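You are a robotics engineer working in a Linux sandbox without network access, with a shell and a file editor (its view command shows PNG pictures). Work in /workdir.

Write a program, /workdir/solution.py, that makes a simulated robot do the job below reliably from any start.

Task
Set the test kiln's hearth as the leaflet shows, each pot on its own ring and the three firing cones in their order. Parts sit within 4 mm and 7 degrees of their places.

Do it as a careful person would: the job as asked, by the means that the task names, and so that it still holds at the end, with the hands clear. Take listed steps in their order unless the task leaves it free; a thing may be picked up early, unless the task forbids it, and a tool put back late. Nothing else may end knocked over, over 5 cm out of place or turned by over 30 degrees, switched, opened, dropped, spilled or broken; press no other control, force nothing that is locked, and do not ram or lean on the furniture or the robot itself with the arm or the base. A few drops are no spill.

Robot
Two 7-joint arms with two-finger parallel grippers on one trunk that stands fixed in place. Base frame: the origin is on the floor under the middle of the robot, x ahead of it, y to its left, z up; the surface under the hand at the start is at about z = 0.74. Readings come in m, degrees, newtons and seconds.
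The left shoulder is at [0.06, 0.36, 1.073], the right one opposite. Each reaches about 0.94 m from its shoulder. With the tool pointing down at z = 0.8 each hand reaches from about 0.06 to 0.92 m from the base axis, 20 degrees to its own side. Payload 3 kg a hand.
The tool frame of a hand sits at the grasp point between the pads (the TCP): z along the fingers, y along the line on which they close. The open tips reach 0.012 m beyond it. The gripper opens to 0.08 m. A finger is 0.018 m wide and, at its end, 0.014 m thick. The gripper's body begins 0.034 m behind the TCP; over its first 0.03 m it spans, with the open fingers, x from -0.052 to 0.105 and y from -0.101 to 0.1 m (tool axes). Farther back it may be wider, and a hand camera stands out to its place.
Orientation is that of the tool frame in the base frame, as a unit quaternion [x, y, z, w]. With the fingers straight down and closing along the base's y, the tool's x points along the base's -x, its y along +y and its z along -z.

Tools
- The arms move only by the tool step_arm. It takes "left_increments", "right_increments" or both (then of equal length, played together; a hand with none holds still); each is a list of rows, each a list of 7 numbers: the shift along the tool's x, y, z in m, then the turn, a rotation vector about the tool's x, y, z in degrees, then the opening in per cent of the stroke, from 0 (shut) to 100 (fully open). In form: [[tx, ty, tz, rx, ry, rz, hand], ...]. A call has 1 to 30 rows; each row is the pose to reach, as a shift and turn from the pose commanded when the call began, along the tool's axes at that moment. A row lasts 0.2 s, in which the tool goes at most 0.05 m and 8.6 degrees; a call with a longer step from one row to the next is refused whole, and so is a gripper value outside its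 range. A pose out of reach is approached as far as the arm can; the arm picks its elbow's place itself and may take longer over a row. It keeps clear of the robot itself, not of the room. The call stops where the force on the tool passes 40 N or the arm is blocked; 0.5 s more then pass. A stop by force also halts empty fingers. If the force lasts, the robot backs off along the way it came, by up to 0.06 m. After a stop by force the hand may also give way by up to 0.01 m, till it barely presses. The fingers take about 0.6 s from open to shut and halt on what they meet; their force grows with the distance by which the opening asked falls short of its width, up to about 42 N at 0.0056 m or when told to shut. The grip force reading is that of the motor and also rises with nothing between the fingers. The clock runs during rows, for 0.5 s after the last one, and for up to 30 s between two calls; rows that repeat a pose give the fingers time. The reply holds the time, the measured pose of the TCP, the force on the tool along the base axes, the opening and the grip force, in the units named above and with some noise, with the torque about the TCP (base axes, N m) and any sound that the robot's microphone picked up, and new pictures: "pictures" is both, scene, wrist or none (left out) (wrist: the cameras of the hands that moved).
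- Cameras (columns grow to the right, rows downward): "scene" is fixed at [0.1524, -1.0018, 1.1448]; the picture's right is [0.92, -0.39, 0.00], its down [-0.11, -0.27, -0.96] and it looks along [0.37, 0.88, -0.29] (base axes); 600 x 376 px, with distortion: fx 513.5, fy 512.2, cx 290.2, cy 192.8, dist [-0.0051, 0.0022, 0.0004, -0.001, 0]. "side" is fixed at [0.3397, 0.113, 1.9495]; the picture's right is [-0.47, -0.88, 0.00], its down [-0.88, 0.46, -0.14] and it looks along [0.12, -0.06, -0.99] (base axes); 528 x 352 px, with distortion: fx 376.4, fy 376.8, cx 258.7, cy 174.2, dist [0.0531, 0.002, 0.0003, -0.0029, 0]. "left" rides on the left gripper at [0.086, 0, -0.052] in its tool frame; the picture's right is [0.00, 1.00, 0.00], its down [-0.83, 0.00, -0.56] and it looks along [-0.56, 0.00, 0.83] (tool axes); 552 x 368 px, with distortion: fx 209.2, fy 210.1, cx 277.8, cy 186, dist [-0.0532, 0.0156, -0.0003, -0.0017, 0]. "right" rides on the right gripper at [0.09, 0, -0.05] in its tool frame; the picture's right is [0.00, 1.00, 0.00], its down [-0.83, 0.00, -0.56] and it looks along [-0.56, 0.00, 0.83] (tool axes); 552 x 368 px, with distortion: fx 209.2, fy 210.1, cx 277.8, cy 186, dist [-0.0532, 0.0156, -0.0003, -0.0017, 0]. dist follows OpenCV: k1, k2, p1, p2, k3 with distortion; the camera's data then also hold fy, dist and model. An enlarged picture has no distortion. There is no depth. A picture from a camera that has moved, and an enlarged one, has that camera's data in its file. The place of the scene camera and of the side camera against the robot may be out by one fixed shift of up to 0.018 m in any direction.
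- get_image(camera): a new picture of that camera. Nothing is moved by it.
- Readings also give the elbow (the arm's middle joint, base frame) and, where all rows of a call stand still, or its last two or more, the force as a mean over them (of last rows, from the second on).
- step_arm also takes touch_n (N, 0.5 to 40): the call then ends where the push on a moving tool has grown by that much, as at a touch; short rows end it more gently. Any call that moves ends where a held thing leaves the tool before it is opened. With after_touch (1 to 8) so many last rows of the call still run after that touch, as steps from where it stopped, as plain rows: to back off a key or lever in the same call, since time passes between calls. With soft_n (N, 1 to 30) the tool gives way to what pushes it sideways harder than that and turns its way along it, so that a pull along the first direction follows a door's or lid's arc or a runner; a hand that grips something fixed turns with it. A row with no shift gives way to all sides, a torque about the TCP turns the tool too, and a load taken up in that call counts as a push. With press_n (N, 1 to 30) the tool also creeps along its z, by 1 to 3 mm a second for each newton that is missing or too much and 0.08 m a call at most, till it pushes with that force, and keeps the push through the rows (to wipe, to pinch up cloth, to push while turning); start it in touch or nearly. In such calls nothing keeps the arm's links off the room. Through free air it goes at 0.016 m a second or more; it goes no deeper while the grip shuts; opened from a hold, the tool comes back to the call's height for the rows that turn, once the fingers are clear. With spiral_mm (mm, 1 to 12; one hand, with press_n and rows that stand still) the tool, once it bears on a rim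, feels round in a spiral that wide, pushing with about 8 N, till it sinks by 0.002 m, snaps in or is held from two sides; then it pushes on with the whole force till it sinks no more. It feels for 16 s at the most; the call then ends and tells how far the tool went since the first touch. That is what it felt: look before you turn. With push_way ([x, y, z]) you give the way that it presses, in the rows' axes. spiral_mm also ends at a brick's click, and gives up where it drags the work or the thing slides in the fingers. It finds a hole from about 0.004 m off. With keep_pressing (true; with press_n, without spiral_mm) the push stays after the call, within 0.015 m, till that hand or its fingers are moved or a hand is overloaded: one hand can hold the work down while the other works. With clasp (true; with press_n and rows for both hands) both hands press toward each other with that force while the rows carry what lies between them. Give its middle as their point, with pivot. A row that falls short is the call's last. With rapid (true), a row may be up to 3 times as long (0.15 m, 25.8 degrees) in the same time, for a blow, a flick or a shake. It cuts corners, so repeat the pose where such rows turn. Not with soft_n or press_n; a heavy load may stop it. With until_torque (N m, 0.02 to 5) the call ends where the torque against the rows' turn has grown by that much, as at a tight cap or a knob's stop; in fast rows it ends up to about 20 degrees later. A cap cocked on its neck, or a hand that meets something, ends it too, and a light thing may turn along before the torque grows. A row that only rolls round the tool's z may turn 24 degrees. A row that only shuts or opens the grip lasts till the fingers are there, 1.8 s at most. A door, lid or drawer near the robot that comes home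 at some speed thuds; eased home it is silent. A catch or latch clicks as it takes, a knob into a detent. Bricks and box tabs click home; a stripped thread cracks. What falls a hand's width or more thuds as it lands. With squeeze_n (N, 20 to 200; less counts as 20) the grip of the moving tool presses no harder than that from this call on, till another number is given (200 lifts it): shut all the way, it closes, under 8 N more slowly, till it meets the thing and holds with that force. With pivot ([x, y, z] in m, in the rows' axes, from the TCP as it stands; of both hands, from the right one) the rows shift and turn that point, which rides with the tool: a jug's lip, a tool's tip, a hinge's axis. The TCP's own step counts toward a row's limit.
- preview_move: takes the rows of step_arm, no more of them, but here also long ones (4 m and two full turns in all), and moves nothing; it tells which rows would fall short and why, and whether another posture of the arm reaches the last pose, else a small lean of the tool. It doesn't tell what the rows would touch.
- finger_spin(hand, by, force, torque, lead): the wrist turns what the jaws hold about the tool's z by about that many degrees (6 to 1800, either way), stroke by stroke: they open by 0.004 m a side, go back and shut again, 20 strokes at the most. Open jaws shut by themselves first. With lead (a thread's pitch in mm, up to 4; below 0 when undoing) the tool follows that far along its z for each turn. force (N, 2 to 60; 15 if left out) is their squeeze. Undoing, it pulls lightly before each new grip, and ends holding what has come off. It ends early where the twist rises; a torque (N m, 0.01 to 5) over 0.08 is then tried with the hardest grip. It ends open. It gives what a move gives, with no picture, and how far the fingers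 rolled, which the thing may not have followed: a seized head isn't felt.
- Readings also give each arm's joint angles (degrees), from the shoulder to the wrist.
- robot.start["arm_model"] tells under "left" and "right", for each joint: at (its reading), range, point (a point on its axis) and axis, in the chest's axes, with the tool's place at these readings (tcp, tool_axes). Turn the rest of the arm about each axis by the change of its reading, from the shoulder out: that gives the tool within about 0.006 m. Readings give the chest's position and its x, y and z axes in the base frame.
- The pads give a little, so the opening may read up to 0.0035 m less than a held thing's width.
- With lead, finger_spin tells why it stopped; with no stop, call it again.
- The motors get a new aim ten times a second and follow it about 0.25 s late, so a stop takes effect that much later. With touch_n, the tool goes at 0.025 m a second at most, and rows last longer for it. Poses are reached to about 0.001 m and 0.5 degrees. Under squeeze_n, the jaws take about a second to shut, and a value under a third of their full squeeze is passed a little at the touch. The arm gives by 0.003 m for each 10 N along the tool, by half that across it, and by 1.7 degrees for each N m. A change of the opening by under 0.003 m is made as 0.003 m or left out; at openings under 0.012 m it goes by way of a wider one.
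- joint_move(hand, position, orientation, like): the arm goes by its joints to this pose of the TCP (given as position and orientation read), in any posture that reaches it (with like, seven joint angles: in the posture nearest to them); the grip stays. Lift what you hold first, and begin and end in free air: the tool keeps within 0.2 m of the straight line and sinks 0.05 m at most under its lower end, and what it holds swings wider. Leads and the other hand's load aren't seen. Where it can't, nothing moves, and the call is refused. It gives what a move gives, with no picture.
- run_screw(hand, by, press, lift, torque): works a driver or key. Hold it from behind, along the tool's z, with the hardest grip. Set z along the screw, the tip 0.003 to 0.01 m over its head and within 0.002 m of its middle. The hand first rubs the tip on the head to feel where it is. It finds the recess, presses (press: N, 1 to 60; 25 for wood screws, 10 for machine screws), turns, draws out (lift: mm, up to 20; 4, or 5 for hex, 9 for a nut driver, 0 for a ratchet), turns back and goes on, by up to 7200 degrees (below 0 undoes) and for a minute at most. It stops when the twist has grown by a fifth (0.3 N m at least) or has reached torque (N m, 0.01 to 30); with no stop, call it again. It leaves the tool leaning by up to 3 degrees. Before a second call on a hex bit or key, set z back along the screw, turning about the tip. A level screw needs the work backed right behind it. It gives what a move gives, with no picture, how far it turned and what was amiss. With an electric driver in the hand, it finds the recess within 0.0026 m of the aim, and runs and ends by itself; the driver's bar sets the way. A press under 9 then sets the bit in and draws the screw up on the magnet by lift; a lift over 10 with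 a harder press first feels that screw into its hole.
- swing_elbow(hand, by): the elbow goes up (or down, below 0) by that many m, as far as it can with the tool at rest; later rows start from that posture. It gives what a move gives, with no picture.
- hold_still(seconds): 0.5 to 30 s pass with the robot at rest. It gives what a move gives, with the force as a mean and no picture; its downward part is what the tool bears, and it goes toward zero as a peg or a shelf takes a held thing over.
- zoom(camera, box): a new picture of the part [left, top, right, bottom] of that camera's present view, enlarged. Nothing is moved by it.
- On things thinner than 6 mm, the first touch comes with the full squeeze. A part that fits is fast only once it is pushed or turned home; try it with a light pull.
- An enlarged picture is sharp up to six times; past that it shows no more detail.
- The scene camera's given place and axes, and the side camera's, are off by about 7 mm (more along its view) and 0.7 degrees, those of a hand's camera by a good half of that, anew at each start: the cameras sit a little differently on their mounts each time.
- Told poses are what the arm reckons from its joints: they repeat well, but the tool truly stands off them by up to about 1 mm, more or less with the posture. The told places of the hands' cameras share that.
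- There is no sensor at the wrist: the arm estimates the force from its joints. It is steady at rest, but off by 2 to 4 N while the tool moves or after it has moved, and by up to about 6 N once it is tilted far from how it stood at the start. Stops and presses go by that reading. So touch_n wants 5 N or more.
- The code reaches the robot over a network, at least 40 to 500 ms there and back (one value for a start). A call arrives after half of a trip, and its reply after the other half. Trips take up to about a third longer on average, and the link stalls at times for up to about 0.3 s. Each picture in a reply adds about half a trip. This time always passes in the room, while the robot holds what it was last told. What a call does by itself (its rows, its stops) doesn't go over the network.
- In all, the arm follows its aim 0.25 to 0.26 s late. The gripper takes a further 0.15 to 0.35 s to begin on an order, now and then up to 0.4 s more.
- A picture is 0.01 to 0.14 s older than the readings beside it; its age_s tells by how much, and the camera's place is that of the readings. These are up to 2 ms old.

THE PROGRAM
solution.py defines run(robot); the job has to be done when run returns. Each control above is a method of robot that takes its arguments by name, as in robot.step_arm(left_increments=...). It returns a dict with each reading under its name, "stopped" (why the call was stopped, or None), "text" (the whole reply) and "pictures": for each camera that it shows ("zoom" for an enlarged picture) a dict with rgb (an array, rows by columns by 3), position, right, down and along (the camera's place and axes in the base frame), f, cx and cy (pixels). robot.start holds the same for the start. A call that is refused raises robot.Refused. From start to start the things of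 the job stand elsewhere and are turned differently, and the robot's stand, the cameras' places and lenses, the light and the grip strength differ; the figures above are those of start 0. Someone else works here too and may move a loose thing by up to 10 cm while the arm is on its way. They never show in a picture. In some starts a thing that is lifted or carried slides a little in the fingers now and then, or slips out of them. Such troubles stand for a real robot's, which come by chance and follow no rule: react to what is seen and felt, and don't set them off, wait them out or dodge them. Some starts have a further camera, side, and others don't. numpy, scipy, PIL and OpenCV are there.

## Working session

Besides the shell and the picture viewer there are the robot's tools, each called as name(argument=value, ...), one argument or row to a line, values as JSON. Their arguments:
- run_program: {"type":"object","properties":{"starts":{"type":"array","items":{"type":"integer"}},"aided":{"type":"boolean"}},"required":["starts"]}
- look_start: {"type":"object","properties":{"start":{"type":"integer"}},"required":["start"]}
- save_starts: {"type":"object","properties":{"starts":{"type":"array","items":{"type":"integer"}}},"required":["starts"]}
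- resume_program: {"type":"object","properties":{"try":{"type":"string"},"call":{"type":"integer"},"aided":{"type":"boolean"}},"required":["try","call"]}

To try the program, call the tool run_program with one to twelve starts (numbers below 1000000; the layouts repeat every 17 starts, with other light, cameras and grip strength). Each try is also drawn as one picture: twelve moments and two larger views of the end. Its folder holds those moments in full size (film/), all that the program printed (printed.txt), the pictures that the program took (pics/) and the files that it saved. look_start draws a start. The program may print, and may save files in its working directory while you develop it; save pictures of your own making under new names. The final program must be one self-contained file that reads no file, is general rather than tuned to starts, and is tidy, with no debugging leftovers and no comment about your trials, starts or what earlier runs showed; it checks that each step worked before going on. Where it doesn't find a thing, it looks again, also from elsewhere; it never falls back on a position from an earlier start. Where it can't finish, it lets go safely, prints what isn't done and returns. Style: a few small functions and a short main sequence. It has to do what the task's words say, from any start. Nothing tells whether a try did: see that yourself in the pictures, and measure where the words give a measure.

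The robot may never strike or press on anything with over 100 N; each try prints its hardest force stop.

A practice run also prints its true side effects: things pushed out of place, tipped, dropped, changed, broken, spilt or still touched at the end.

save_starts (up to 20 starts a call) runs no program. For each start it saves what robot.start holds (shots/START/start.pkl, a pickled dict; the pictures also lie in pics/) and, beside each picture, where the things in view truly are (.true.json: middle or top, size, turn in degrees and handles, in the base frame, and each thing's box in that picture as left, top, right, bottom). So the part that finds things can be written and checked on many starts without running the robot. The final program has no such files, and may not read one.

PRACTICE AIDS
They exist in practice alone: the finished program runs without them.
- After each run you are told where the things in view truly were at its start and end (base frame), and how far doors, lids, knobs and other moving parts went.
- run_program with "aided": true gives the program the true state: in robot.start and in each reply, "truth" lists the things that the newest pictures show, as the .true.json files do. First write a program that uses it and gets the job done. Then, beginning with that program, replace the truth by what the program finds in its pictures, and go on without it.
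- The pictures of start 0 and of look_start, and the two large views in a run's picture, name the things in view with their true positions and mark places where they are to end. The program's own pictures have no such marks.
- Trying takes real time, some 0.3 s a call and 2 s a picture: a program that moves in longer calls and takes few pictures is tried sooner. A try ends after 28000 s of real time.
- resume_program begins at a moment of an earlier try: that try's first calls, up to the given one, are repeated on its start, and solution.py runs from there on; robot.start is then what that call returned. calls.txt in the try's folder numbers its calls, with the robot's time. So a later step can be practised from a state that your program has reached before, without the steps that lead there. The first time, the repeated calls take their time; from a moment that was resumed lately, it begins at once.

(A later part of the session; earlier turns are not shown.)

View /tmp/m.png

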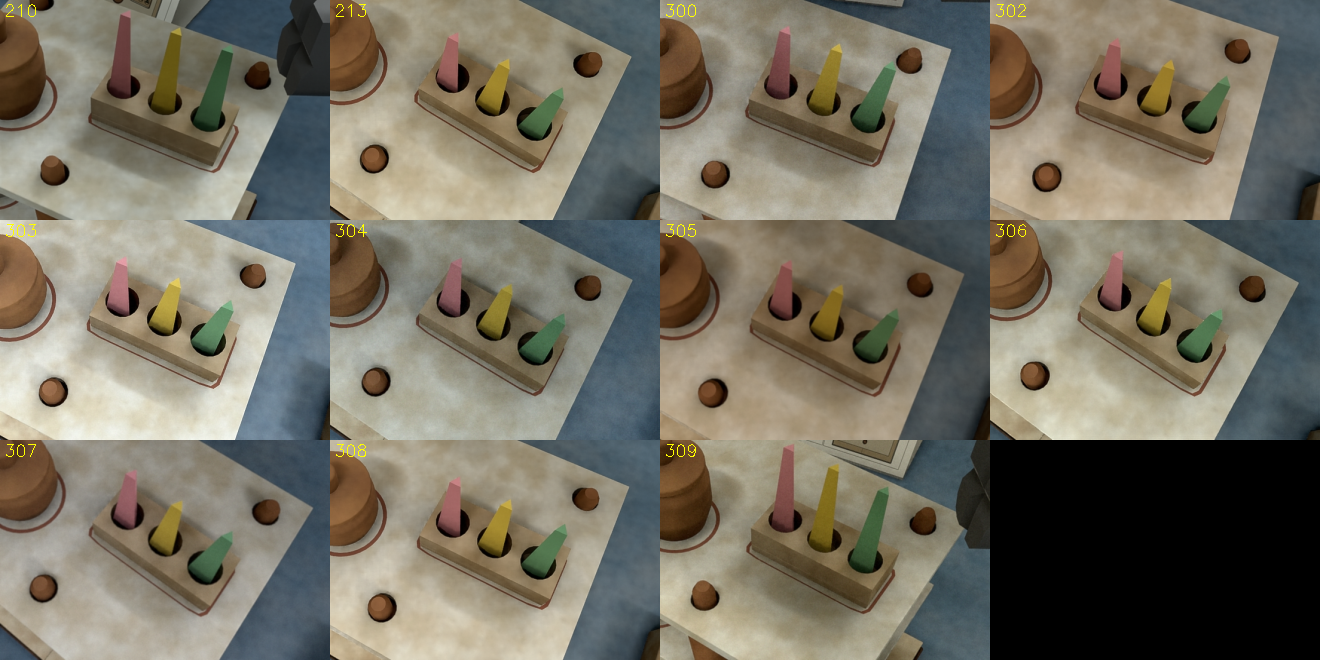

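run_program(
  starts=[301,310,311,312,313,314,315,316,317,319,320,321],
  aided=true,
)

```text
start 301: the program ran to its end; ended at 1134 s after 598 calls; force stops 0; side effects: none; picture: runs/036_start301/film.png
truly, at the start (base frame, m): tall kiln prop middle [0.461, 0.079, 0.793], turned -109.0 degrees; tall kiln prop middle [0.563, 0.213, 0.793], turned 91.0 degrees; tall kiln prop middle [0.57, 0.316, 0.793], turned 74.0 degrees; green bud bottle middle [0.871, -0.068, 0.778], turned -101.0 degrees; black bud bottle middle [0.796, -0.44, 0.778], turned -118.0 degrees; blue bud bottle middle [0.577, -0.186, 0.778], turned -74.0 degrees; three-ring kiln shelf middle [0.795, 0.221, 0.779], turned -90.0 degrees; short kiln prop middle [0.55, 0.428, 0.779], turned 180.0 degrees; short kiln prop middle [0.504, 0.333, 0.779], turned 70.0 degrees; short kiln prop middle [0.491, 0.273, 0.779], turned 20.0 degrees; white sake cup middle [0.584, -0.376, 0.763], turned 88.0 degrees; red sake cup middle [0.499, -0.234, 0.763], turned 72.0 degrees; yellow sake cup middle [0.578, -0.265, 0.763], turned -90.0 degrees; top kiln shelf middle [0.709, -0.253, 0.779], turned -89.0 degrees; brown salt jar middle [0.683, -0.472, 0.759], turned 7.0 degrees; salt jar lid middle [0.505, -0.365, 0.753], turned 152.0 degrees
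truly, at the end (base frame, m): tall kiln prop middle [0.745, -0.077, 0.833], turned -136.0 degrees; tall kiln prop middle [0.745, 0.077, 0.833], turned 91.0 degrees; tall kiln prop middle [0.625, 0.0, 0.833], turned 44.0 degrees; green bud bottle middle [0.641, 0.064, 0.818], turned -180.0 degrees; black bud bottle middle [0.73, 0.001, 0.818], turned -90.0 degrees; blue bud bottle middle [0.642, -0.063, 0.818], turned 179.0 degrees; three-ring kiln shelf middle [0.685, 0.001, 0.872], turned -90.0 degrees; short kiln prop middle [0.625, 0.0, 0.915], turned 136.0 degrees; short kiln prop middle [0.745, 0.078, 0.915], turned 69.0 degrees; short kiln prop middle [0.745, -0.077, 0.915], turned -12.0 degrees; white sake cup middle [0.641, 0.065, 0.899], turned 88.0 degrees; red sake cup middle [0.731, 0.001, 0.899], turned 101.0 degrees; yellow sake cup middle [0.643, -0.063, 0.899], turned -60.0 degrees; top kiln shelf middle [0.685, 0.0, 0.94], turned -90.0 degrees; brown salt jar middle [0.663, 0.05, 0.963], turned 51.0 degrees; salt jar lid middle [0.662, 0.049, 0.988], turned 178.0 degrees
the tall prop slipped from the fingers
the cone holder is not where it was

start 310: the program ran to its end; ended at 822 s after 506 calls; force stops 0; side effects: none; picture: runs/036_start310/film.png
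truly, at the start (base frame, m): tall kiln prop middle [0.755, 0.066, 0.793], turned -152.0 degrees; tall kiln prop middle [0.451, 0.187, 0.793], turned 166.0 degrees; tall kiln prop middle [0.498, 0.11, 0.793], turned 68.0 degrees; green bud bottle middle [0.623, -0.499, 0.778], turned 94.0 degrees; black bud bottle middle [0.538, -0.452, 0.778], turned -69.0 degrees; blue bud bottle middle [0.457, -0.442, 0.778], turned 171.0 degrees; three-ring kiln shelf middle [0.651, 0.301, 0.779], turned -95.0 degrees; short kiln prop middle [0.416, 0.323, 0.779], turned -119.0 degrees; short kiln prop middle [0.556, 0.134, 0.779], turned 176.0 degrees; short kiln prop middle [0.525, 0.338, 0.779], turned 70.0 degrees; white sake cup middle [0.486, -0.339, 0.763], turned -87.0 degrees; red sake cup middle [0.521, -0.196, 0.763], turned -69.0 degrees; yellow sake cup middle [0.398, -0.306, 0.763], turned -154.0 degrees; top kiln shelf middle [0.652, -0.249, 0.779], turned -92.0 degrees; brown salt jar middle [0.74, -0.516, 0.759], turned -118.0 degrees; salt jar lid middle [0.431, -0.228, 0.753], turned 99.0 degrees
truly, at the end (base frame, m): tall kiln prop middle [0.695, -0.078, 0.833], turned -153.0 degrees; tall kiln prop middle [0.576, -0.001, 0.834], turned 165.0 degrees; tall kiln prop middle [0.695, 0.078, 0.834], turned 98.0 degrees; green bud bottle middle [0.591, 0.064, 0.818], turned 90.0 degrees; black bud bottle middle [0.681, 0.0, 0.818], turned -89.0 degrees; blue bud bottle middle [0.59, -0.063, 0.818], turned 90.0 degrees; three-ring kiln shelf middle [0.635, 0.0, 0.872], turned -90.0 degrees; short kiln prop middle [0.695, 0.078, 0.915], turned -150.0 degrees; short kiln prop middle [0.696, -0.079, 0.915], turned -154.0 degrees; short kiln prop middle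 [0.575, 0.0, 0.915], turned 40.0 degrees; white sake cup middle [0.592, 0.065, 0.899], turned -87.0 degrees; red sake cup middle [0.681, 0.0, 0.899], turned 35.0 degrees; yellow sake cup middle [0.59, -0.064, 0.899], turned -80.0 degrees; top kiln shelf middle [0.635, -0.001, 0.94], turned -90.0 degrees; brown salt jar middle [0.614, 0.05, 0.963], turned -73.0 degrees; salt jar lid middle [0.613, 0.05, 0.988], turned 114.0 degrees

start 311: the program ran to its end; ended at 797 s after 521 calls; force stops 0; side effects: none; picture: runs/036_start311/film.png
truly, at the start (base frame, m): tall kiln prop middle [0.558, 0.189, 0.793], turned -163.0 degrees; tall kiln prop middle [0.405, 0.079, 0.793], turned -47.0 degrees; tall kiln prop middle [0.54, 0.114, 0.793], turned -19.0 degrees; green bud bottle middle [0.823, -0.228, 0.778], turned 79.0 degrees; black bud bottle middle [0.501, -0.415, 0.778], turned -96.0 degrees; blue bud bottle middle [0.405, 0.0, 0.778], turned -165.0 degrees; three-ring kiln shelf middle [0.717, 0.176, 0.779], turned -104.0 degrees; short kiln prop middle [0.537, 0.353, 0.779], turned 87.0 degrees; short kiln prop middle [0.48, -0.012, 0.779], turned -133.0 degrees; short kiln prop middle [0.466, 0.086, 0.779], turned 100.0 degrees; white sake cup middle [0.462, -0.232, 0.763], turned -37.0 degrees; red sake cup middle [0.545, -0.214, 0.763], turned -178.0 degrees; yellow sake cup middle [0.542, -0.301, 0.763], turned 9.0 degrees; top kiln shelf middle [0.677, -0.3, 0.779], turned -89.0 degrees; brown salt jar middle [0.67, -0.477, 0.759], turned -176.0 degrees; salt jar lid middle [0.463, -0.514, 0.753], turned -71.0 degrees
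truly, at the end (base frame, m): tall kiln prop middle [0.575, -0.049, 0.833], turned 167.0 degrees; tall kiln prop middle [0.695, -0.127, 0.833], turned -47.0 degrees; tall kiln prop middle [0.695, 0.028, 0.833], turned -35.0 degrees; green bud bottle middle [0.591, 0.014, 0.818], turned 90.0 degrees; black bud bottle middle [0.681, -0.05, 0.818], turned -90.0 degrees; blue bud bottle middle [0.59, -0.113, 0.818], turned -90.0 degrees; three-ring kiln shelf middle [0.635, -0.05, 0.872], turned -90.0 degrees; short kiln prop middle [0.576, -0.05, 0.915], turned 42.0 degrees; short kiln prop middle [0.695, -0.127, 0.915], turned -118.0 degrees; short kiln prop middle [0.694, 0.029, 0.915], turned 99.0 degrees; white sake cup middle [0.592, 0.014, 0.899], turned -52.0 degrees; red sake cup middle [0.682, -0.049, 0.899], turned -163.0 degrees; yellow sake cup middle [0.59, -0.114, 0.899], turned 129.0 degrees; top kiln shelf middle [0.636, -0.05, 0.94], turned -90.0 degrees; brown salt jar middle [0.613, 0.001, 0.963], turned -101.0 degrees; salt jar lid middle [0.613, 0.001, 0.988], turned -26.0 degrees

start 312: the program ran to its end; ended at 672 s after 354 calls; force stops 0; side effects: ks short prop on the floor; picture: runs/036_start312/film.png
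truly, at the start (base frame, m): tall kiln prop middle [0.614, 0.165, 0.793], turned -26.0 degrees; tall kiln prop middle [0.569, 0.103, 0.793], turned 98.0 degrees; tall kiln prop middle [0.767, 0.336, 0.793], turned -85.0 degrees; green bud bottle middle [0.893, -0.407, 0.778], turned -15.0 degrees; black bud bottle middle [0.824, -0.521, 0.778], turned -131.0 degrees; blue bud bottle middle [0.714, -0.28, 0.778], turned 125.0 degrees; three-ring kiln shelf middle [0.895, 0.228, 0.779], turned -90.0 degrees; short kiln prop middle [0.552, 0.188, 0.779], turned 45.0 degrees; short kiln prop middle [0.685, 0.192, 0.779], turned -8.0 degrees; short kiln prop middle [0.546, -0.024, 0.779], turned 55.0 degrees; white sake cup middle [0.72, -0.401, 0.763], turned -97.0 degrees; red sake cup middle [0.609, -0.175, 0.763], turned -95.0 degrees; yellow sake cup middle [0.596, -0.277, 0.763], turned -64.0 degrees; top kiln shelf middle [0.856, -0.251, 0.779], turned -95.0 degrees; brown salt jar middle [0.719, -0.492, 0.759], turned -156.0 degrees; salt jar lid middle [0.809, -0.399, 0.753], turned -171.0 degrees
truly, at the end (base frame, m): tall kiln prop middle [0.845, 0.078, 0.834], turned -27.0 degrees; tall kiln prop middle [0.846, -0.077, 0.834], turned 143.0 degrees; tall kiln prop middle [0.725, 0.0, 0.834], turned -115.0 degrees; green bud bottle middle [0.742, 0.063, 0.818], turned -94.0 degrees; black bud bottle middle [0.832, 0.0, 0.818], turned -91.0 degrees; blue bud bottle middle [0.741, -0.063, 0.818], turned 0.0 degrees; three-ring kiln shelf middle [0.786, 0.0, 0.872], turned -90.0 degrees; short kiln prop middle [0.552, 0.188, 0.779], turned 45.0 degrees; short kiln prop middle [0.677, 0.161, 0.779], turned -42.0 degrees; short kiln prop middle [-0.136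, 0.424, 0.015], turned 59.0 degrees; white sake cup middle [0.72, -0.401, 0.763], turned -97.0 degrees; red sake cup middle [0.609, -0.175, 0.763], turned -95.0 degrees; yellow sake cup middle [0.596, -0.277, 0.763], turned -64.0 degrees; top kiln shelf middle [0.856, -0.251, 0.779], turned -95.0 degrees; brown salt jar middle [0.719, -0.492, 0.759], turned -156.0 degrees; salt jar lid middle [0.645, -0.52, 0.753], turned -93.0 degrees
the short prop slipped from the fingers
masks)) if len(trace.points)]
                                 ^^^^^^^^^^^^^^^^^^^^^^^^^^^^^^^^^^^^^^^^^^^^^^^^^^^^^^^^^^^^^^^^^^^^^^^^^^^
  File "solution.py", line 473, in <genexpr>
    traces = [trace for trace in (Trace(here, view, mask, reach, floor) for view, mask in zip(views, masks)) if len(trace.points)]
                                  ~~~~~^^^^^^^^^^^^^^^^^^^^^^^^^^^^^^^^
  File "solution.py", line 418, in __init__
    seen = (sample(mask, pixels[None])[0] > 0.99) & (thing.world(points)[:, 2] > floor)
            ~~~~~~^^^^^^^^^^^^^^^^^^^^
  File "solution.py", line 274, in sample
    return cv2.remap(image, pixels.astype(np.float32), None, cv2.INTER_LINEAR)
           ~~~~~~~~~^^^^^^^^^^^^^^^^^^^^^^^^^^^^^^^^^^^^^^^^^^^^^^^^^^^^^^^^^^
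cv2.error: OpenCV(4.12.0) /io/opencv/modules/imgproc/src/imgwarp.cpp:1703: error: (-215:Assertion failed) !_map1.empty() in function 'remap'

start 313: the program ran to its end; ended at 995 s after 585 calls; force stops 0; side effects: none; picture: runs/036_start313/film.png
truly, at the start (base frame, m): tall kiln prop middle [0.606, 0.113, 0.793], turned -6.0 degrees; tall kiln prop middle [0.554, 0.421, 0.793], turned 174.0 degrees; tall kiln prop middle [0.596, 0.245, 0.793], turned 87.0 degrees; green bud bottle middle [0.65, -0.25, 0.778], turned 20.0 degrees; black bud bottle middle [0.685, -0.342, 0.778], turned -13.0 degrees; blue bud bottle middle [0.61, -0.07, 0.778], turned 11.0 degrees; three-ring kiln shelf middle [0.832, 0.292, 0.779], turned -84.0 degrees; short kiln prop middle [0.673, 0.3, 0.779], turned 129.0 degrees; short kiln prop middle [0.642, 0.185, 0.779], turned -56.0 degrees; short kiln prop middle [0.78, 0.45, 0.779], turned -143.0 degrees; white sake cup middle [0.62, -0.172, 0.763], turned -163.0 degrees; red sake cup middle [0.577, -0.289, 0.763], turned -31.0 degrees; yellow sake cup middle [0.54, -0.208, 0.763], turned 8.0 degrees; top kiln shelf middle [0.792, -0.192, 0.779], turned -89.0 degrees; brown salt jar middle [0.726, -0.448, 0.759], turned 110.0 degrees; salt jar lid middle [0.842, -0.389, 0.753], turned 119.0 degrees
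truly, at the end (base frame, m): tall kiln prop middle [0.795, -0.028, 0.833], turned -21.0 degrees; tall kiln prop middle [0.675, 0.05, 0.833], turned 144.0 degrees; tall kiln prop middle [0.795, 0.127, 0.833], turned 87.0 degrees; green bud bottle middle [0.691, 0.114, 0.818], turned 0.0 degrees; black bud bottle middle [0.782, 0.05, 0.818], turned 90.0 degrees; blue bud bottle middle [0.69, -0.015, 0.818], turned 0.0 degrees; three-ring kiln shelf middle [0.736, 0.051, 0.872], turned -90.0 degrees; short kiln prop middle [0.795, 0.128, 0.915], turned 130.0 degrees; short kiln prop middle [0.795, -0.028, 0.915], turned -40.0 degrees; short kiln prop middle [0.675, 0.05, 0.915], turned -173.0 degrees; white sake cup middle [0.692, 0.114, 0.899], turned 167.0 degrees; red sake cup middle [0.781, 0.051, 0.899], turned -31.0 degrees; yellow sake cup middle [0.691, -0.015, 0.899], turned 83.0 degrees; top kiln shelf middle [0.736, 0.05, 0.94], turned -90.0 degrees; brown salt jar middle [0.713, 0.1, 0.963], turned 155.0 degrees; salt jar lid middle [0.713, 0.101, 0.988], turned 14.0 degrees
the lid is not where it was

start 314: the program ran to its end; ended at 996 s after 533 calls; force stops 0; side effects: none; picture: runs/036_start314/film.png
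truly, at the start (base frame, m): tall kiln prop middle [0.622, 0.17, 0.793], turned -132.0 degrees; tall kiln prop middle [0.585, 0.324, 0.793], turned 174.0 degrees; tall kiln prop middle [0.644, 0.34, 0.793], turned -113.0 degrees; green bud bottle middle [0.568, -0.174, 0.778], turned 109.0 degrees; black bud bottle middle [0.69, -0.534, 0.778], turned 179.0 degrees; blue bud bottle middle [0.502, -0.032, 0.778], turned -176.0 degrees; three-ring kiln shelf middle [0.827, 0.247, 0.779], turned -108.0 degrees; short kiln prop middle [0.611, 0.239, 0.779], turned 139.0 degrees; short kiln prop middle [0.606, -0.028, 0.779], turned 158.0 degrees; short kiln prop middle [0.523, 0.187, 0.779], turned 123.0 degrees; white sake cup middle [0.838, -0.532, 0.763], turned -111.0 degrees; red sake cup middle [0.577, -0.316, 0.763], turned 44.0 degrees; yellow sake cup middle [0.556, -0.442, 0.763], turned -81.0 degrees; top kiln shelf middle [0.812, -0.22, 0.779], turned -88.0 degrees; brown salt jar middle [0.667, -0.403, 0.759], turned -16.0 degrees; salt jar lid middle [0.855, -0.439, 0.753], turned -11.0 degrees
truly, at the end (base frame, m): tall kiln prop middle [0.795, -0.078, 0.834], turned -147.0 degrees; tall kiln prop middle [0.795, 0.077, 0.833], turned 130.0 degrees; tall kiln prop middle [0.676, 0.0, 0.833], turned -143.0 degrees; green bud bottle middle [0.691, 0.064, 0.818], turned 90.0 degrees; black bud bottle middle [0.781, 0.0, 0.818], turned -180.0 degrees; blue bud bottle middle [0.69, -0.065, 0.818], turned -90.0 degrees; three-ring kiln shelf middle [0.735, 0.0, 0.872], turned -90.0 degrees; short kiln prop middle [0.675, 0.0, 0.915], turned 124.0 degrees; short kiln prop middle [0.795, -0.078, 0.915], turned -142.0 degrees; short kiln prop middle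 [0.795, 0.078, 0.915], turned 93.0 degrees; white sake cup middle [0.691, 0.064, 0.899], turned -141.0 degrees; red sake cup middle [0.781, 0.001, 0.899], turned 59.0 degrees; yellow sake cup middle [0.69, -0.064, 0.899], turned 39.0 degrees; top kiln shelf middle [0.736, 0.0, 0.94], turned -90.0 degrees; brown salt jar middle [0.713, 0.051, 0.963], turned 29.0 degrees; salt jar lid middle [0.712, 0.052, 0.988], turned 19.0 degrees

start 315: the program ran to its end; ended at 930 s after 547 calls; force stops 0; side effects: none; picture: runs/036_start315/film.png
truly, at the start (base frame, m): tall kiln prop middle [0.762, 0.086, 0.793], turned -127.0 degrees; tall kiln prop middle [0.497, 0.144, 0.793], turned -128.0 degrees; tall kiln prop middle [0.467, 0.215, 0.793], turned 175.0 degrees; green bud bottle middle [0.668, -0.428, 0.778], turned -104.0 degrees; black bud bottle middle [0.527, -0.41, 0.778], turned -116.0 degrees; blue bud bottle middle [0.432, -0.389, 0.778], turned 40.0 degrees; three-ring kiln shelf middle [0.712, 0.271, 0.779], turned -72.0 degrees; short kiln prop middle [0.511, 0.304, 0.779], turned 169.0 degrees; short kiln prop middle [0.516, 0.032, 0.779], turned 7.0 degrees; short kiln prop middle [0.421, 0.348, 0.779], turned -51.0 degrees; white sake cup middle [0.508, -0.531, 0.763], turned 167.0 degrees; red sake cup middle [0.516, -0.186, 0.763], turned 24.0 degrees; yellow sake cup middle [0.512, -0.3, 0.763], turned 30.0 degrees; top kiln shelf middle [0.673, -0.258, 0.779], turned -93.0 degrees; brown salt jar middle [0.762, -0.454, 0.759], turned -71.0 degrees; salt jar lid middle [0.839, -0.097, 0.753], turned 116.0 degrees
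truly, at the end (base frame, m): tall kiln prop middle [0.695, -0.079, 0.834], turned -143.0 degrees; tall kiln prop middle [0.695, 0.078, 0.833], turned -97.0 degrees; tall kiln prop middle [0.575, 0.0, 0.833], turned 160.0 degrees; green bud bottle middle [0.59, 0.064, 0.818], turned -90.0 degrees; black bud bottle middle [0.681, 0.0, 0.818], turned -89.0 degrees; blue bud bottle middle [0.59, -0.063, 0.818], turned 0.0 degrees; three-ring kiln shelf middle [0.635, 0.0, 0.872], turned -90.0 degrees; short kiln prop middle [0.695, 0.079, 0.915], turned 153.0 degrees; short kiln prop middle [0.695, -0.078, 0.915], turned 52.0 degrees; short kiln prop middle [0.575, 0.0, 0.915], turned -81.0 degrees; white sake cup middle [0.591, 0.065, 0.899], turned -178.0 degrees; red sake cup middle [0.678, 0.001, 0.899], turned 144.0 degrees; yellow sake cup middle [0.59, -0.063, 0.899], turned 105.0 degrees; top kiln shelf middle [0.635, 0.001, 0.94], turned -90.0 degrees; brown salt jar middle [0.613, 0.052, 0.963], turned -26.0 degrees; salt jar lid middle [0.613, 0.051, 0.988], turned 132.0 degrees
the lid is not where it was

start 316: the program ran to its end; ended at 1037 s after 528 calls; force stops 0; side effects: none; picture: runs/036_start316/film.png
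truly, at the start (base frame, m): tall kiln prop middle [0.458, -0.003, 0.793], turned -165.0 degrees; tall kiln prop middle [0.426, 0.344, 0.793], turned 141.0 degrees; tall kiln prop middle [0.518, 0.379, 0.793], turned 79.0 degrees; green bud bottle middle [0.487, -0.244, 0.778], turned -109.0 degrees; black bud bottle middle [0.407, -0.309, 0.778], turned -172.0 degrees; blue bud bottle middle [0.499, -0.178, 0.778], turned -3.0 degrees; three-ring kiln shelf middle [0.664, 0.278, 0.779], turned -100.0 degrees; short kiln prop middle [0.402, 0.169, 0.779], turned -56.0 degrees; short kiln prop middle [0.392, 0.44, 0.779], turned -13.0 degrees; short kiln prop middle [0.603, 0.445, 0.779], turned 98.0 degrees; white sake cup middle [0.456, -0.371, 0.763], turned 176.0 degrees; red sake cup middle [0.403, -0.132, 0.763], turned -79.0 degrees; yellow sake cup middle [0.46, -0.471, 0.763], turned -147.0 degrees; top kiln shelf middle [0.629, -0.17, 0.779], turned -87.0 degrees; brown salt jar middle [0.534, -0.336, 0.759], turned -173.0 degrees; salt jar lid middle [0.635, -0.435, 0.753], turned 80.0 degrees
truly, at the end (base frame, m): tall kiln prop middle [0.645, -0.028, 0.833], turned 179.0 degrees; tall kiln prop middle [0.645, 0.128, 0.833], turned 111.0 degrees; tall kiln prop middle [0.525, 0.05, 0.833], turned 48.0 degrees; green bud bottle middle [0.542, 0.114, 0.818], turned 179.0 degrees; black bud bottle middle [0.632, 0.05, 0.818], turned -180.0 degrees; blue bud bottle middle [0.541, -0.013, 0.818], turned 90.0 degrees; three-ring kiln shelf middle [0.585, 0.051, 0.872], turned -90.0 degrees; short kiln prop middle [0.645, -0.029, 0.915], turned -56.0 degrees; short kiln prop middle [0.645, 0.128, 0.915], turned -44.0 degrees; short kiln prop middle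 [0.526, 0.049, 0.915], turned 53.0 degrees; white sake cup middle [0.542, 0.114, 0.899], turned 176.0 degrees; red sake cup middle [0.631, 0.05, 0.899], turned -27.0 degrees; yellow sake cup middle [0.541, -0.013, 0.899], turned -43.0 degrees; top kiln shelf middle [0.585, 0.05, 0.94], turned -90.0 degrees; brown salt jar middle [0.564, 0.1, 0.963], turned -128.0 degrees; salt jar lid middle [0.564, 0.1, 0.988], turned 121.0 degrees

start 317: the program ran to its end; ended at 937 s after 545 calls; force stops 0; side effects: none; picture: runs/036_start317/film.png
truly, at the start (base frame, m): tall kiln prop middle [0.601, 0.0, 0.793], turned -125.0 degrees; tall kiln prop middle [0.531, 0.046, 0.793], turned 16.0 degrees; tall kiln prop middle [0.62, 0.4, 0.793], turned 70.0 degrees; green bud bottle middle [0.883, -0.464, 0.778], turned -96.0 degrees; black bud bottle middle [0.792, -0.544, 0.778], turned 25.0 degrees; blue bud bottle middle [0.89, -0.154, 0.778], turned 71.0 degrees; three-ring kiln shelf middle [0.781, 0.242, 0.779], turned -82.0 degrees; short kiln prop middle [0.578, 0.215, 0.779], turned -76.0 degrees; short kiln prop middle [0.538, 0.137, 0.779], turned -159.0 degrees; short kiln prop middle [0.569, 0.266, 0.779], turned 95.0 degrees; white sake cup middle [0.694, -0.601, 0.763], turned -13.0 degrees; red sake cup middle [0.558, -0.252, 0.763], turned 20.0 degrees; yellow sake cup middle [0.556, -0.355, 0.763], turned -123.0 degrees; top kiln shelf middle [0.704, -0.287, 0.779], turned -99.0 degrees; brown salt jar middle [0.857, -0.324, 0.759], turned 55.0 degrees; salt jar lid middle [0.64, -0.458, 0.753], turned 173.0 degrees
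truly, at the end (base frame, m): tall kiln prop middle [0.795, -0.128, 0.833], turned -170.0 degrees; tall kiln prop middle [0.795, 0.028, 0.834], turned 16.0 degrees; tall kiln prop middle [0.676, -0.05, 0.833], turned 40.0 degrees; green bud bottle middle [0.691, 0.013, 0.818], turned -91.0 degrees; black bud bottle middle [0.781, -0.05, 0.818], turned 91.0 degrees; blue bud bottle middle [0.691, -0.114, 0.818], turned 91.0 degrees; three-ring kiln shelf middle [0.735, -0.05, 0.872], turned -90.0 degrees; short kiln prop middle [0.795, 0.028, 0.915], turned 179.0 degrees; short kiln prop middle [0.795, -0.129, 0.915], turned 171.0 degrees; short kiln prop middle [0.675, -0.05, 0.915], turned 80.0 degrees; white sake cup middle [0.691, 0.015, 0.899], turned 2.0 degrees; red sake cup middle [0.782, -0.049, 0.899], turned 35.0 degrees; yellow sake cup middle [0.69, -0.114, 0.899], turned -3.0 degrees; top kiln shelf middle [0.735, -0.051, 0.94], turned -90.0 degrees; brown salt jar middle [0.713, 0.0, 0.963], turned 85.0 degrees; salt jar lid middle [0.714, 0.0, 0.988], turned -127.0 degrees

start 319: the program ran to its end; ended at 820 s after 523 calls; force stops 0; side effects: none; picture: runs/036_start319/film.png
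truly, at the start (base frame, m): tall kiln prop middle [0.559, 0.064, 0.793], turned 30.0 degrees; tall kiln prop middle [0.478, 0.357, 0.793], turned 124.0 degrees; tall kiln prop middle [0.635, 0.177, 0.793], turned -89.0 degrees; green bud bottle middle [0.548, -0.403, 0.778], turned -41.0 degrees; black bud bottle middle [0.49, -0.278, 0.778], turned -115.0 degrees; blue bud bottle middle [0.868, -0.279, 0.778], turned -86.0 degrees; three-ring kiln shelf middle [0.776, 0.143, 0.779], turned -81.0 degrees; short kiln prop middle [0.499, 0.255, 0.779], turned -39.0 degrees; short kiln prop middle [0.64, 0.277, 0.779], turned -89.0 degrees; short kiln prop middle [0.518, 0.19, 0.779], turned -42.0 degrees; white sake cup middle [0.573, -0.291, 0.763], turned -166.0 degrees; red sake cup middle [0.473, -0.405, 0.763], turned 70.0 degrees; yellow sake cup middle [0.606, -0.568, 0.763], turned 164.0 degrees; top kiln shelf middle [0.707, -0.364, 0.779], turned -90.0 degrees; brown salt jar middle [0.719, -0.552, 0.759], turned 124.0 degrees; salt jar lid middle [0.497, -0.518, 0.753], turned -93.0 degrees
truly, at the end (base frame, m): tall kiln prop middle [0.744, -0.178, 0.834], turned 1.0 degrees; tall kiln prop middle [0.625, -0.101, 0.834], turned 79.0 degrees; tall kiln prop middle [0.745, -0.022, 0.833], turned -104.0 degrees; green bud bottle middle [0.641, -0.035, 0.818], turned 0.0 degrees; black bud bottle middle [0.731, -0.1, 0.818], turned -89.0 degrees; blue bud bottle middle [0.64, -0.164, 0.818], turned -90.0 degrees; three-ring kiln shelf middle [0.686, -0.1, 0.872], turned -90.0 degrees; short kiln prop middle [0.744, -0.022, 0.915], turned -69.0 degrees; short kiln prop middle [0.625, -0.1, 0.915], turned -119.0 degrees; short kiln prop middle [0.744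, -0.178, 0.915], turned -71.0 degrees; white sake cup middle [0.642, -0.036, 0.899], turned -150.0 degrees; red sake cup middle [0.73, -0.1, 0.899], turned -170.0 degrees; yellow sake cup middle [0.64, -0.163, 0.899], turned -91.0 degrees; top kiln shelf middle [0.686, -0.101, 0.94], turned -90.0 degrees; brown salt jar middle [0.663, -0.049, 0.963], turned 140.0 degrees; salt jar lid middle [0.663, -0.049, 0.988], turned -48.0 degrees

start 320: the program ran to its end; ended at 945 s after 573 calls; force stops 0; side effects: none; picture: runs/036_start320/film.png
truly, at the start (base frame, m): tall kiln prop middle [0.719, 0.085, 0.793], turned -40.0 degrees; tall kiln prop middle [0.488, 0.393, 0.793], turned -41.0 degrees; tall kiln prop middle [0.6, 0.342, 0.793], turned -19.0 degrees; green bud bottle middle [0.616, -0.397, 0.778], turned 63.0 degrees; black bud bottle middle [0.559, -0.572, 0.778], turned 57.0 degrees; blue bud bottle middle [0.601, -0.259, 0.778], turned 79.0 degrees; three-ring kiln shelf middle [0.735, 0.227, 0.779], turned -83.0 degrees; short kiln prop middle [0.536, 0.298, 0.779], turned 142.0 degrees; short kiln prop middle [0.572, 0.163, 0.779], turned 54.0 degrees; short kiln prop middle [0.483, 0.006, 0.779], turned 21.0 degrees; white sake cup middle [0.667, -0.578, 0.763], turned 77.0 degrees; red sake cup middle [0.5, -0.235, 0.763], turned -168.0 degrees; yellow sake cup middle [0.535, -0.442, 0.763], turned -133.0 degrees; top kiln shelf middle [0.742, -0.323, 0.779], turned -89.0 degrees; brown salt jar middle [0.646, -0.485, 0.759], turned 134.0 degrees; salt jar lid middle [0.796, -0.506, 0.753], turned -157.0 degrees
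truly, at the end (base frame, m): tall kiln prop middle [0.745, -0.127, 0.833], turned -10.0 degrees; tall kiln prop middle [0.625, -0.05, 0.833], turned -71.0 degrees; tall kiln prop middle [0.745, 0.028, 0.833], turned -49.0 degrees; green bud bottle middle [0.642, 0.014, 0.818], turned 0.0 degrees; black bud bottle middle [0.731, -0.05, 0.818], turned 91.0 degrees; blue bud bottle middle [0.641, -0.113, 0.818], turned 0.0 degrees; three-ring kiln shelf middle [0.685, -0.05, 0.872], turned -90.0 degrees; short kiln prop middle [0.625, -0.05, 0.915], turned 114.0 degrees; short kiln prop middle [0.745, 0.029, 0.915], turned 39.0 degrees; short kiln prop middle [0.746, -0.128, 0.915], turned -9.0 degrees; white sake cup middle [0.642, 0.014, 0.899], turned 92.0 degrees; red sake cup middle [0.732, -0.049, 0.899], turned -167.0 degrees; yellow sake cup middle [0.64, -0.113, 0.899], turned -28.0 degrees; top kiln shelf middle [0.686, -0.05, 0.94], turned -90.0 degrees; brown salt jar middle [0.663, 0.0, 0.963], turned 179.0 degrees; salt jar lid middle [0.663, -0.001, 0.988], turned 38.0 degrees
the green bottle slipped from the fingers

start 321: the program ran to its end; ended at 816 s after 501 calls; force stops 0; side effects: none; picture: runs/036_start321/film.png
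truly, at the start (base frame, m): tall kiln prop middle [0.783, 0.11, 0.793], turned -9.0 degrees; tall kiln prop middle [0.804, 0.209, 0.793], turned 130.0 degrees; tall kiln prop middle [0.588, 0.418, 0.793], turned 172.0 degrees; green bud bottle middle [0.434, -0.202, 0.778], turned -164.0 degrees; black bud bottle middle [0.522, -0.414, 0.778], turned -65.0 degrees; blue bud bottle middle [0.521, -0.227, 0.778], turned -109.0 degrees; three-ring kiln shelf middle [0.669, 0.283, 0.779], turned -90.0 degrees; short kiln prop middle [0.498, 0.19, 0.779], turned -1.0 degrees; short kiln prop middle [0.437, 0.203, 0.779], turned 51.0 degrees; short kiln prop middle [0.473, 0.281, 0.779], turned -158.0 degrees; white sake cup middle [0.439, -0.47, 0.763], turned 2.0 degrees; red sake cup middle [0.426, -0.272, 0.763], turned -162.0 degrees; yellow sake cup middle [0.521, -0.157, 0.763], turned -175.0 degrees; top kiln shelf middle [0.712, -0.305, 0.779], turned -91.0 degrees; brown salt jar middle [0.674, -0.543, 0.759], turned 87.0 degrees; salt jar lid middle [0.513, -0.328, 0.753], turned -27.0 degrees
truly, at the end (base frame, m): tall kiln prop middle [0.695, -0.079, 0.833], turned -99.0 degrees; tall kiln prop middle [0.695, 0.078, 0.834], turned 84.0 degrees; tall kiln prop middle [0.575, 0.0, 0.833], turned 142.0 degrees; green bud bottle middle [0.591, 0.064, 0.818], turned -180.0 degrees; black bud bottle middle [0.681, 0.0, 0.818], turned 1.0 degrees; blue bud bottle middle [0.59, -0.063, 0.818], turned -180.0 degrees; three-ring kiln shelf middle [0.635, 0.0, 0.872], turned -90.0 degrees; short kiln prop middle [0.694, -0.078, 0.915], turned -31.0 degrees; short kiln prop middle [0.696, 0.078, 0.915], turned 50.0 degrees; short kiln prop middle [0.575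, 0.0, 0.915], turned -173.0 degrees; white sake cup middle [0.591, 0.065, 0.899], turned 17.0 degrees; red sake cup middle [0.68, 0.001, 0.899], turned -72.0 degrees; yellow sake cup middle [0.591, -0.063, 0.899], turned -129.0 degrees; top kiln shelf middle [0.635, 0.0, 0.94], turned -90.0 degrees; brown salt jar middle [0.613, 0.051, 0.963], turned 132.0 degrees; salt jar lid middle [0.613, 0.051, 0.988], turned 3.0 degrees
```

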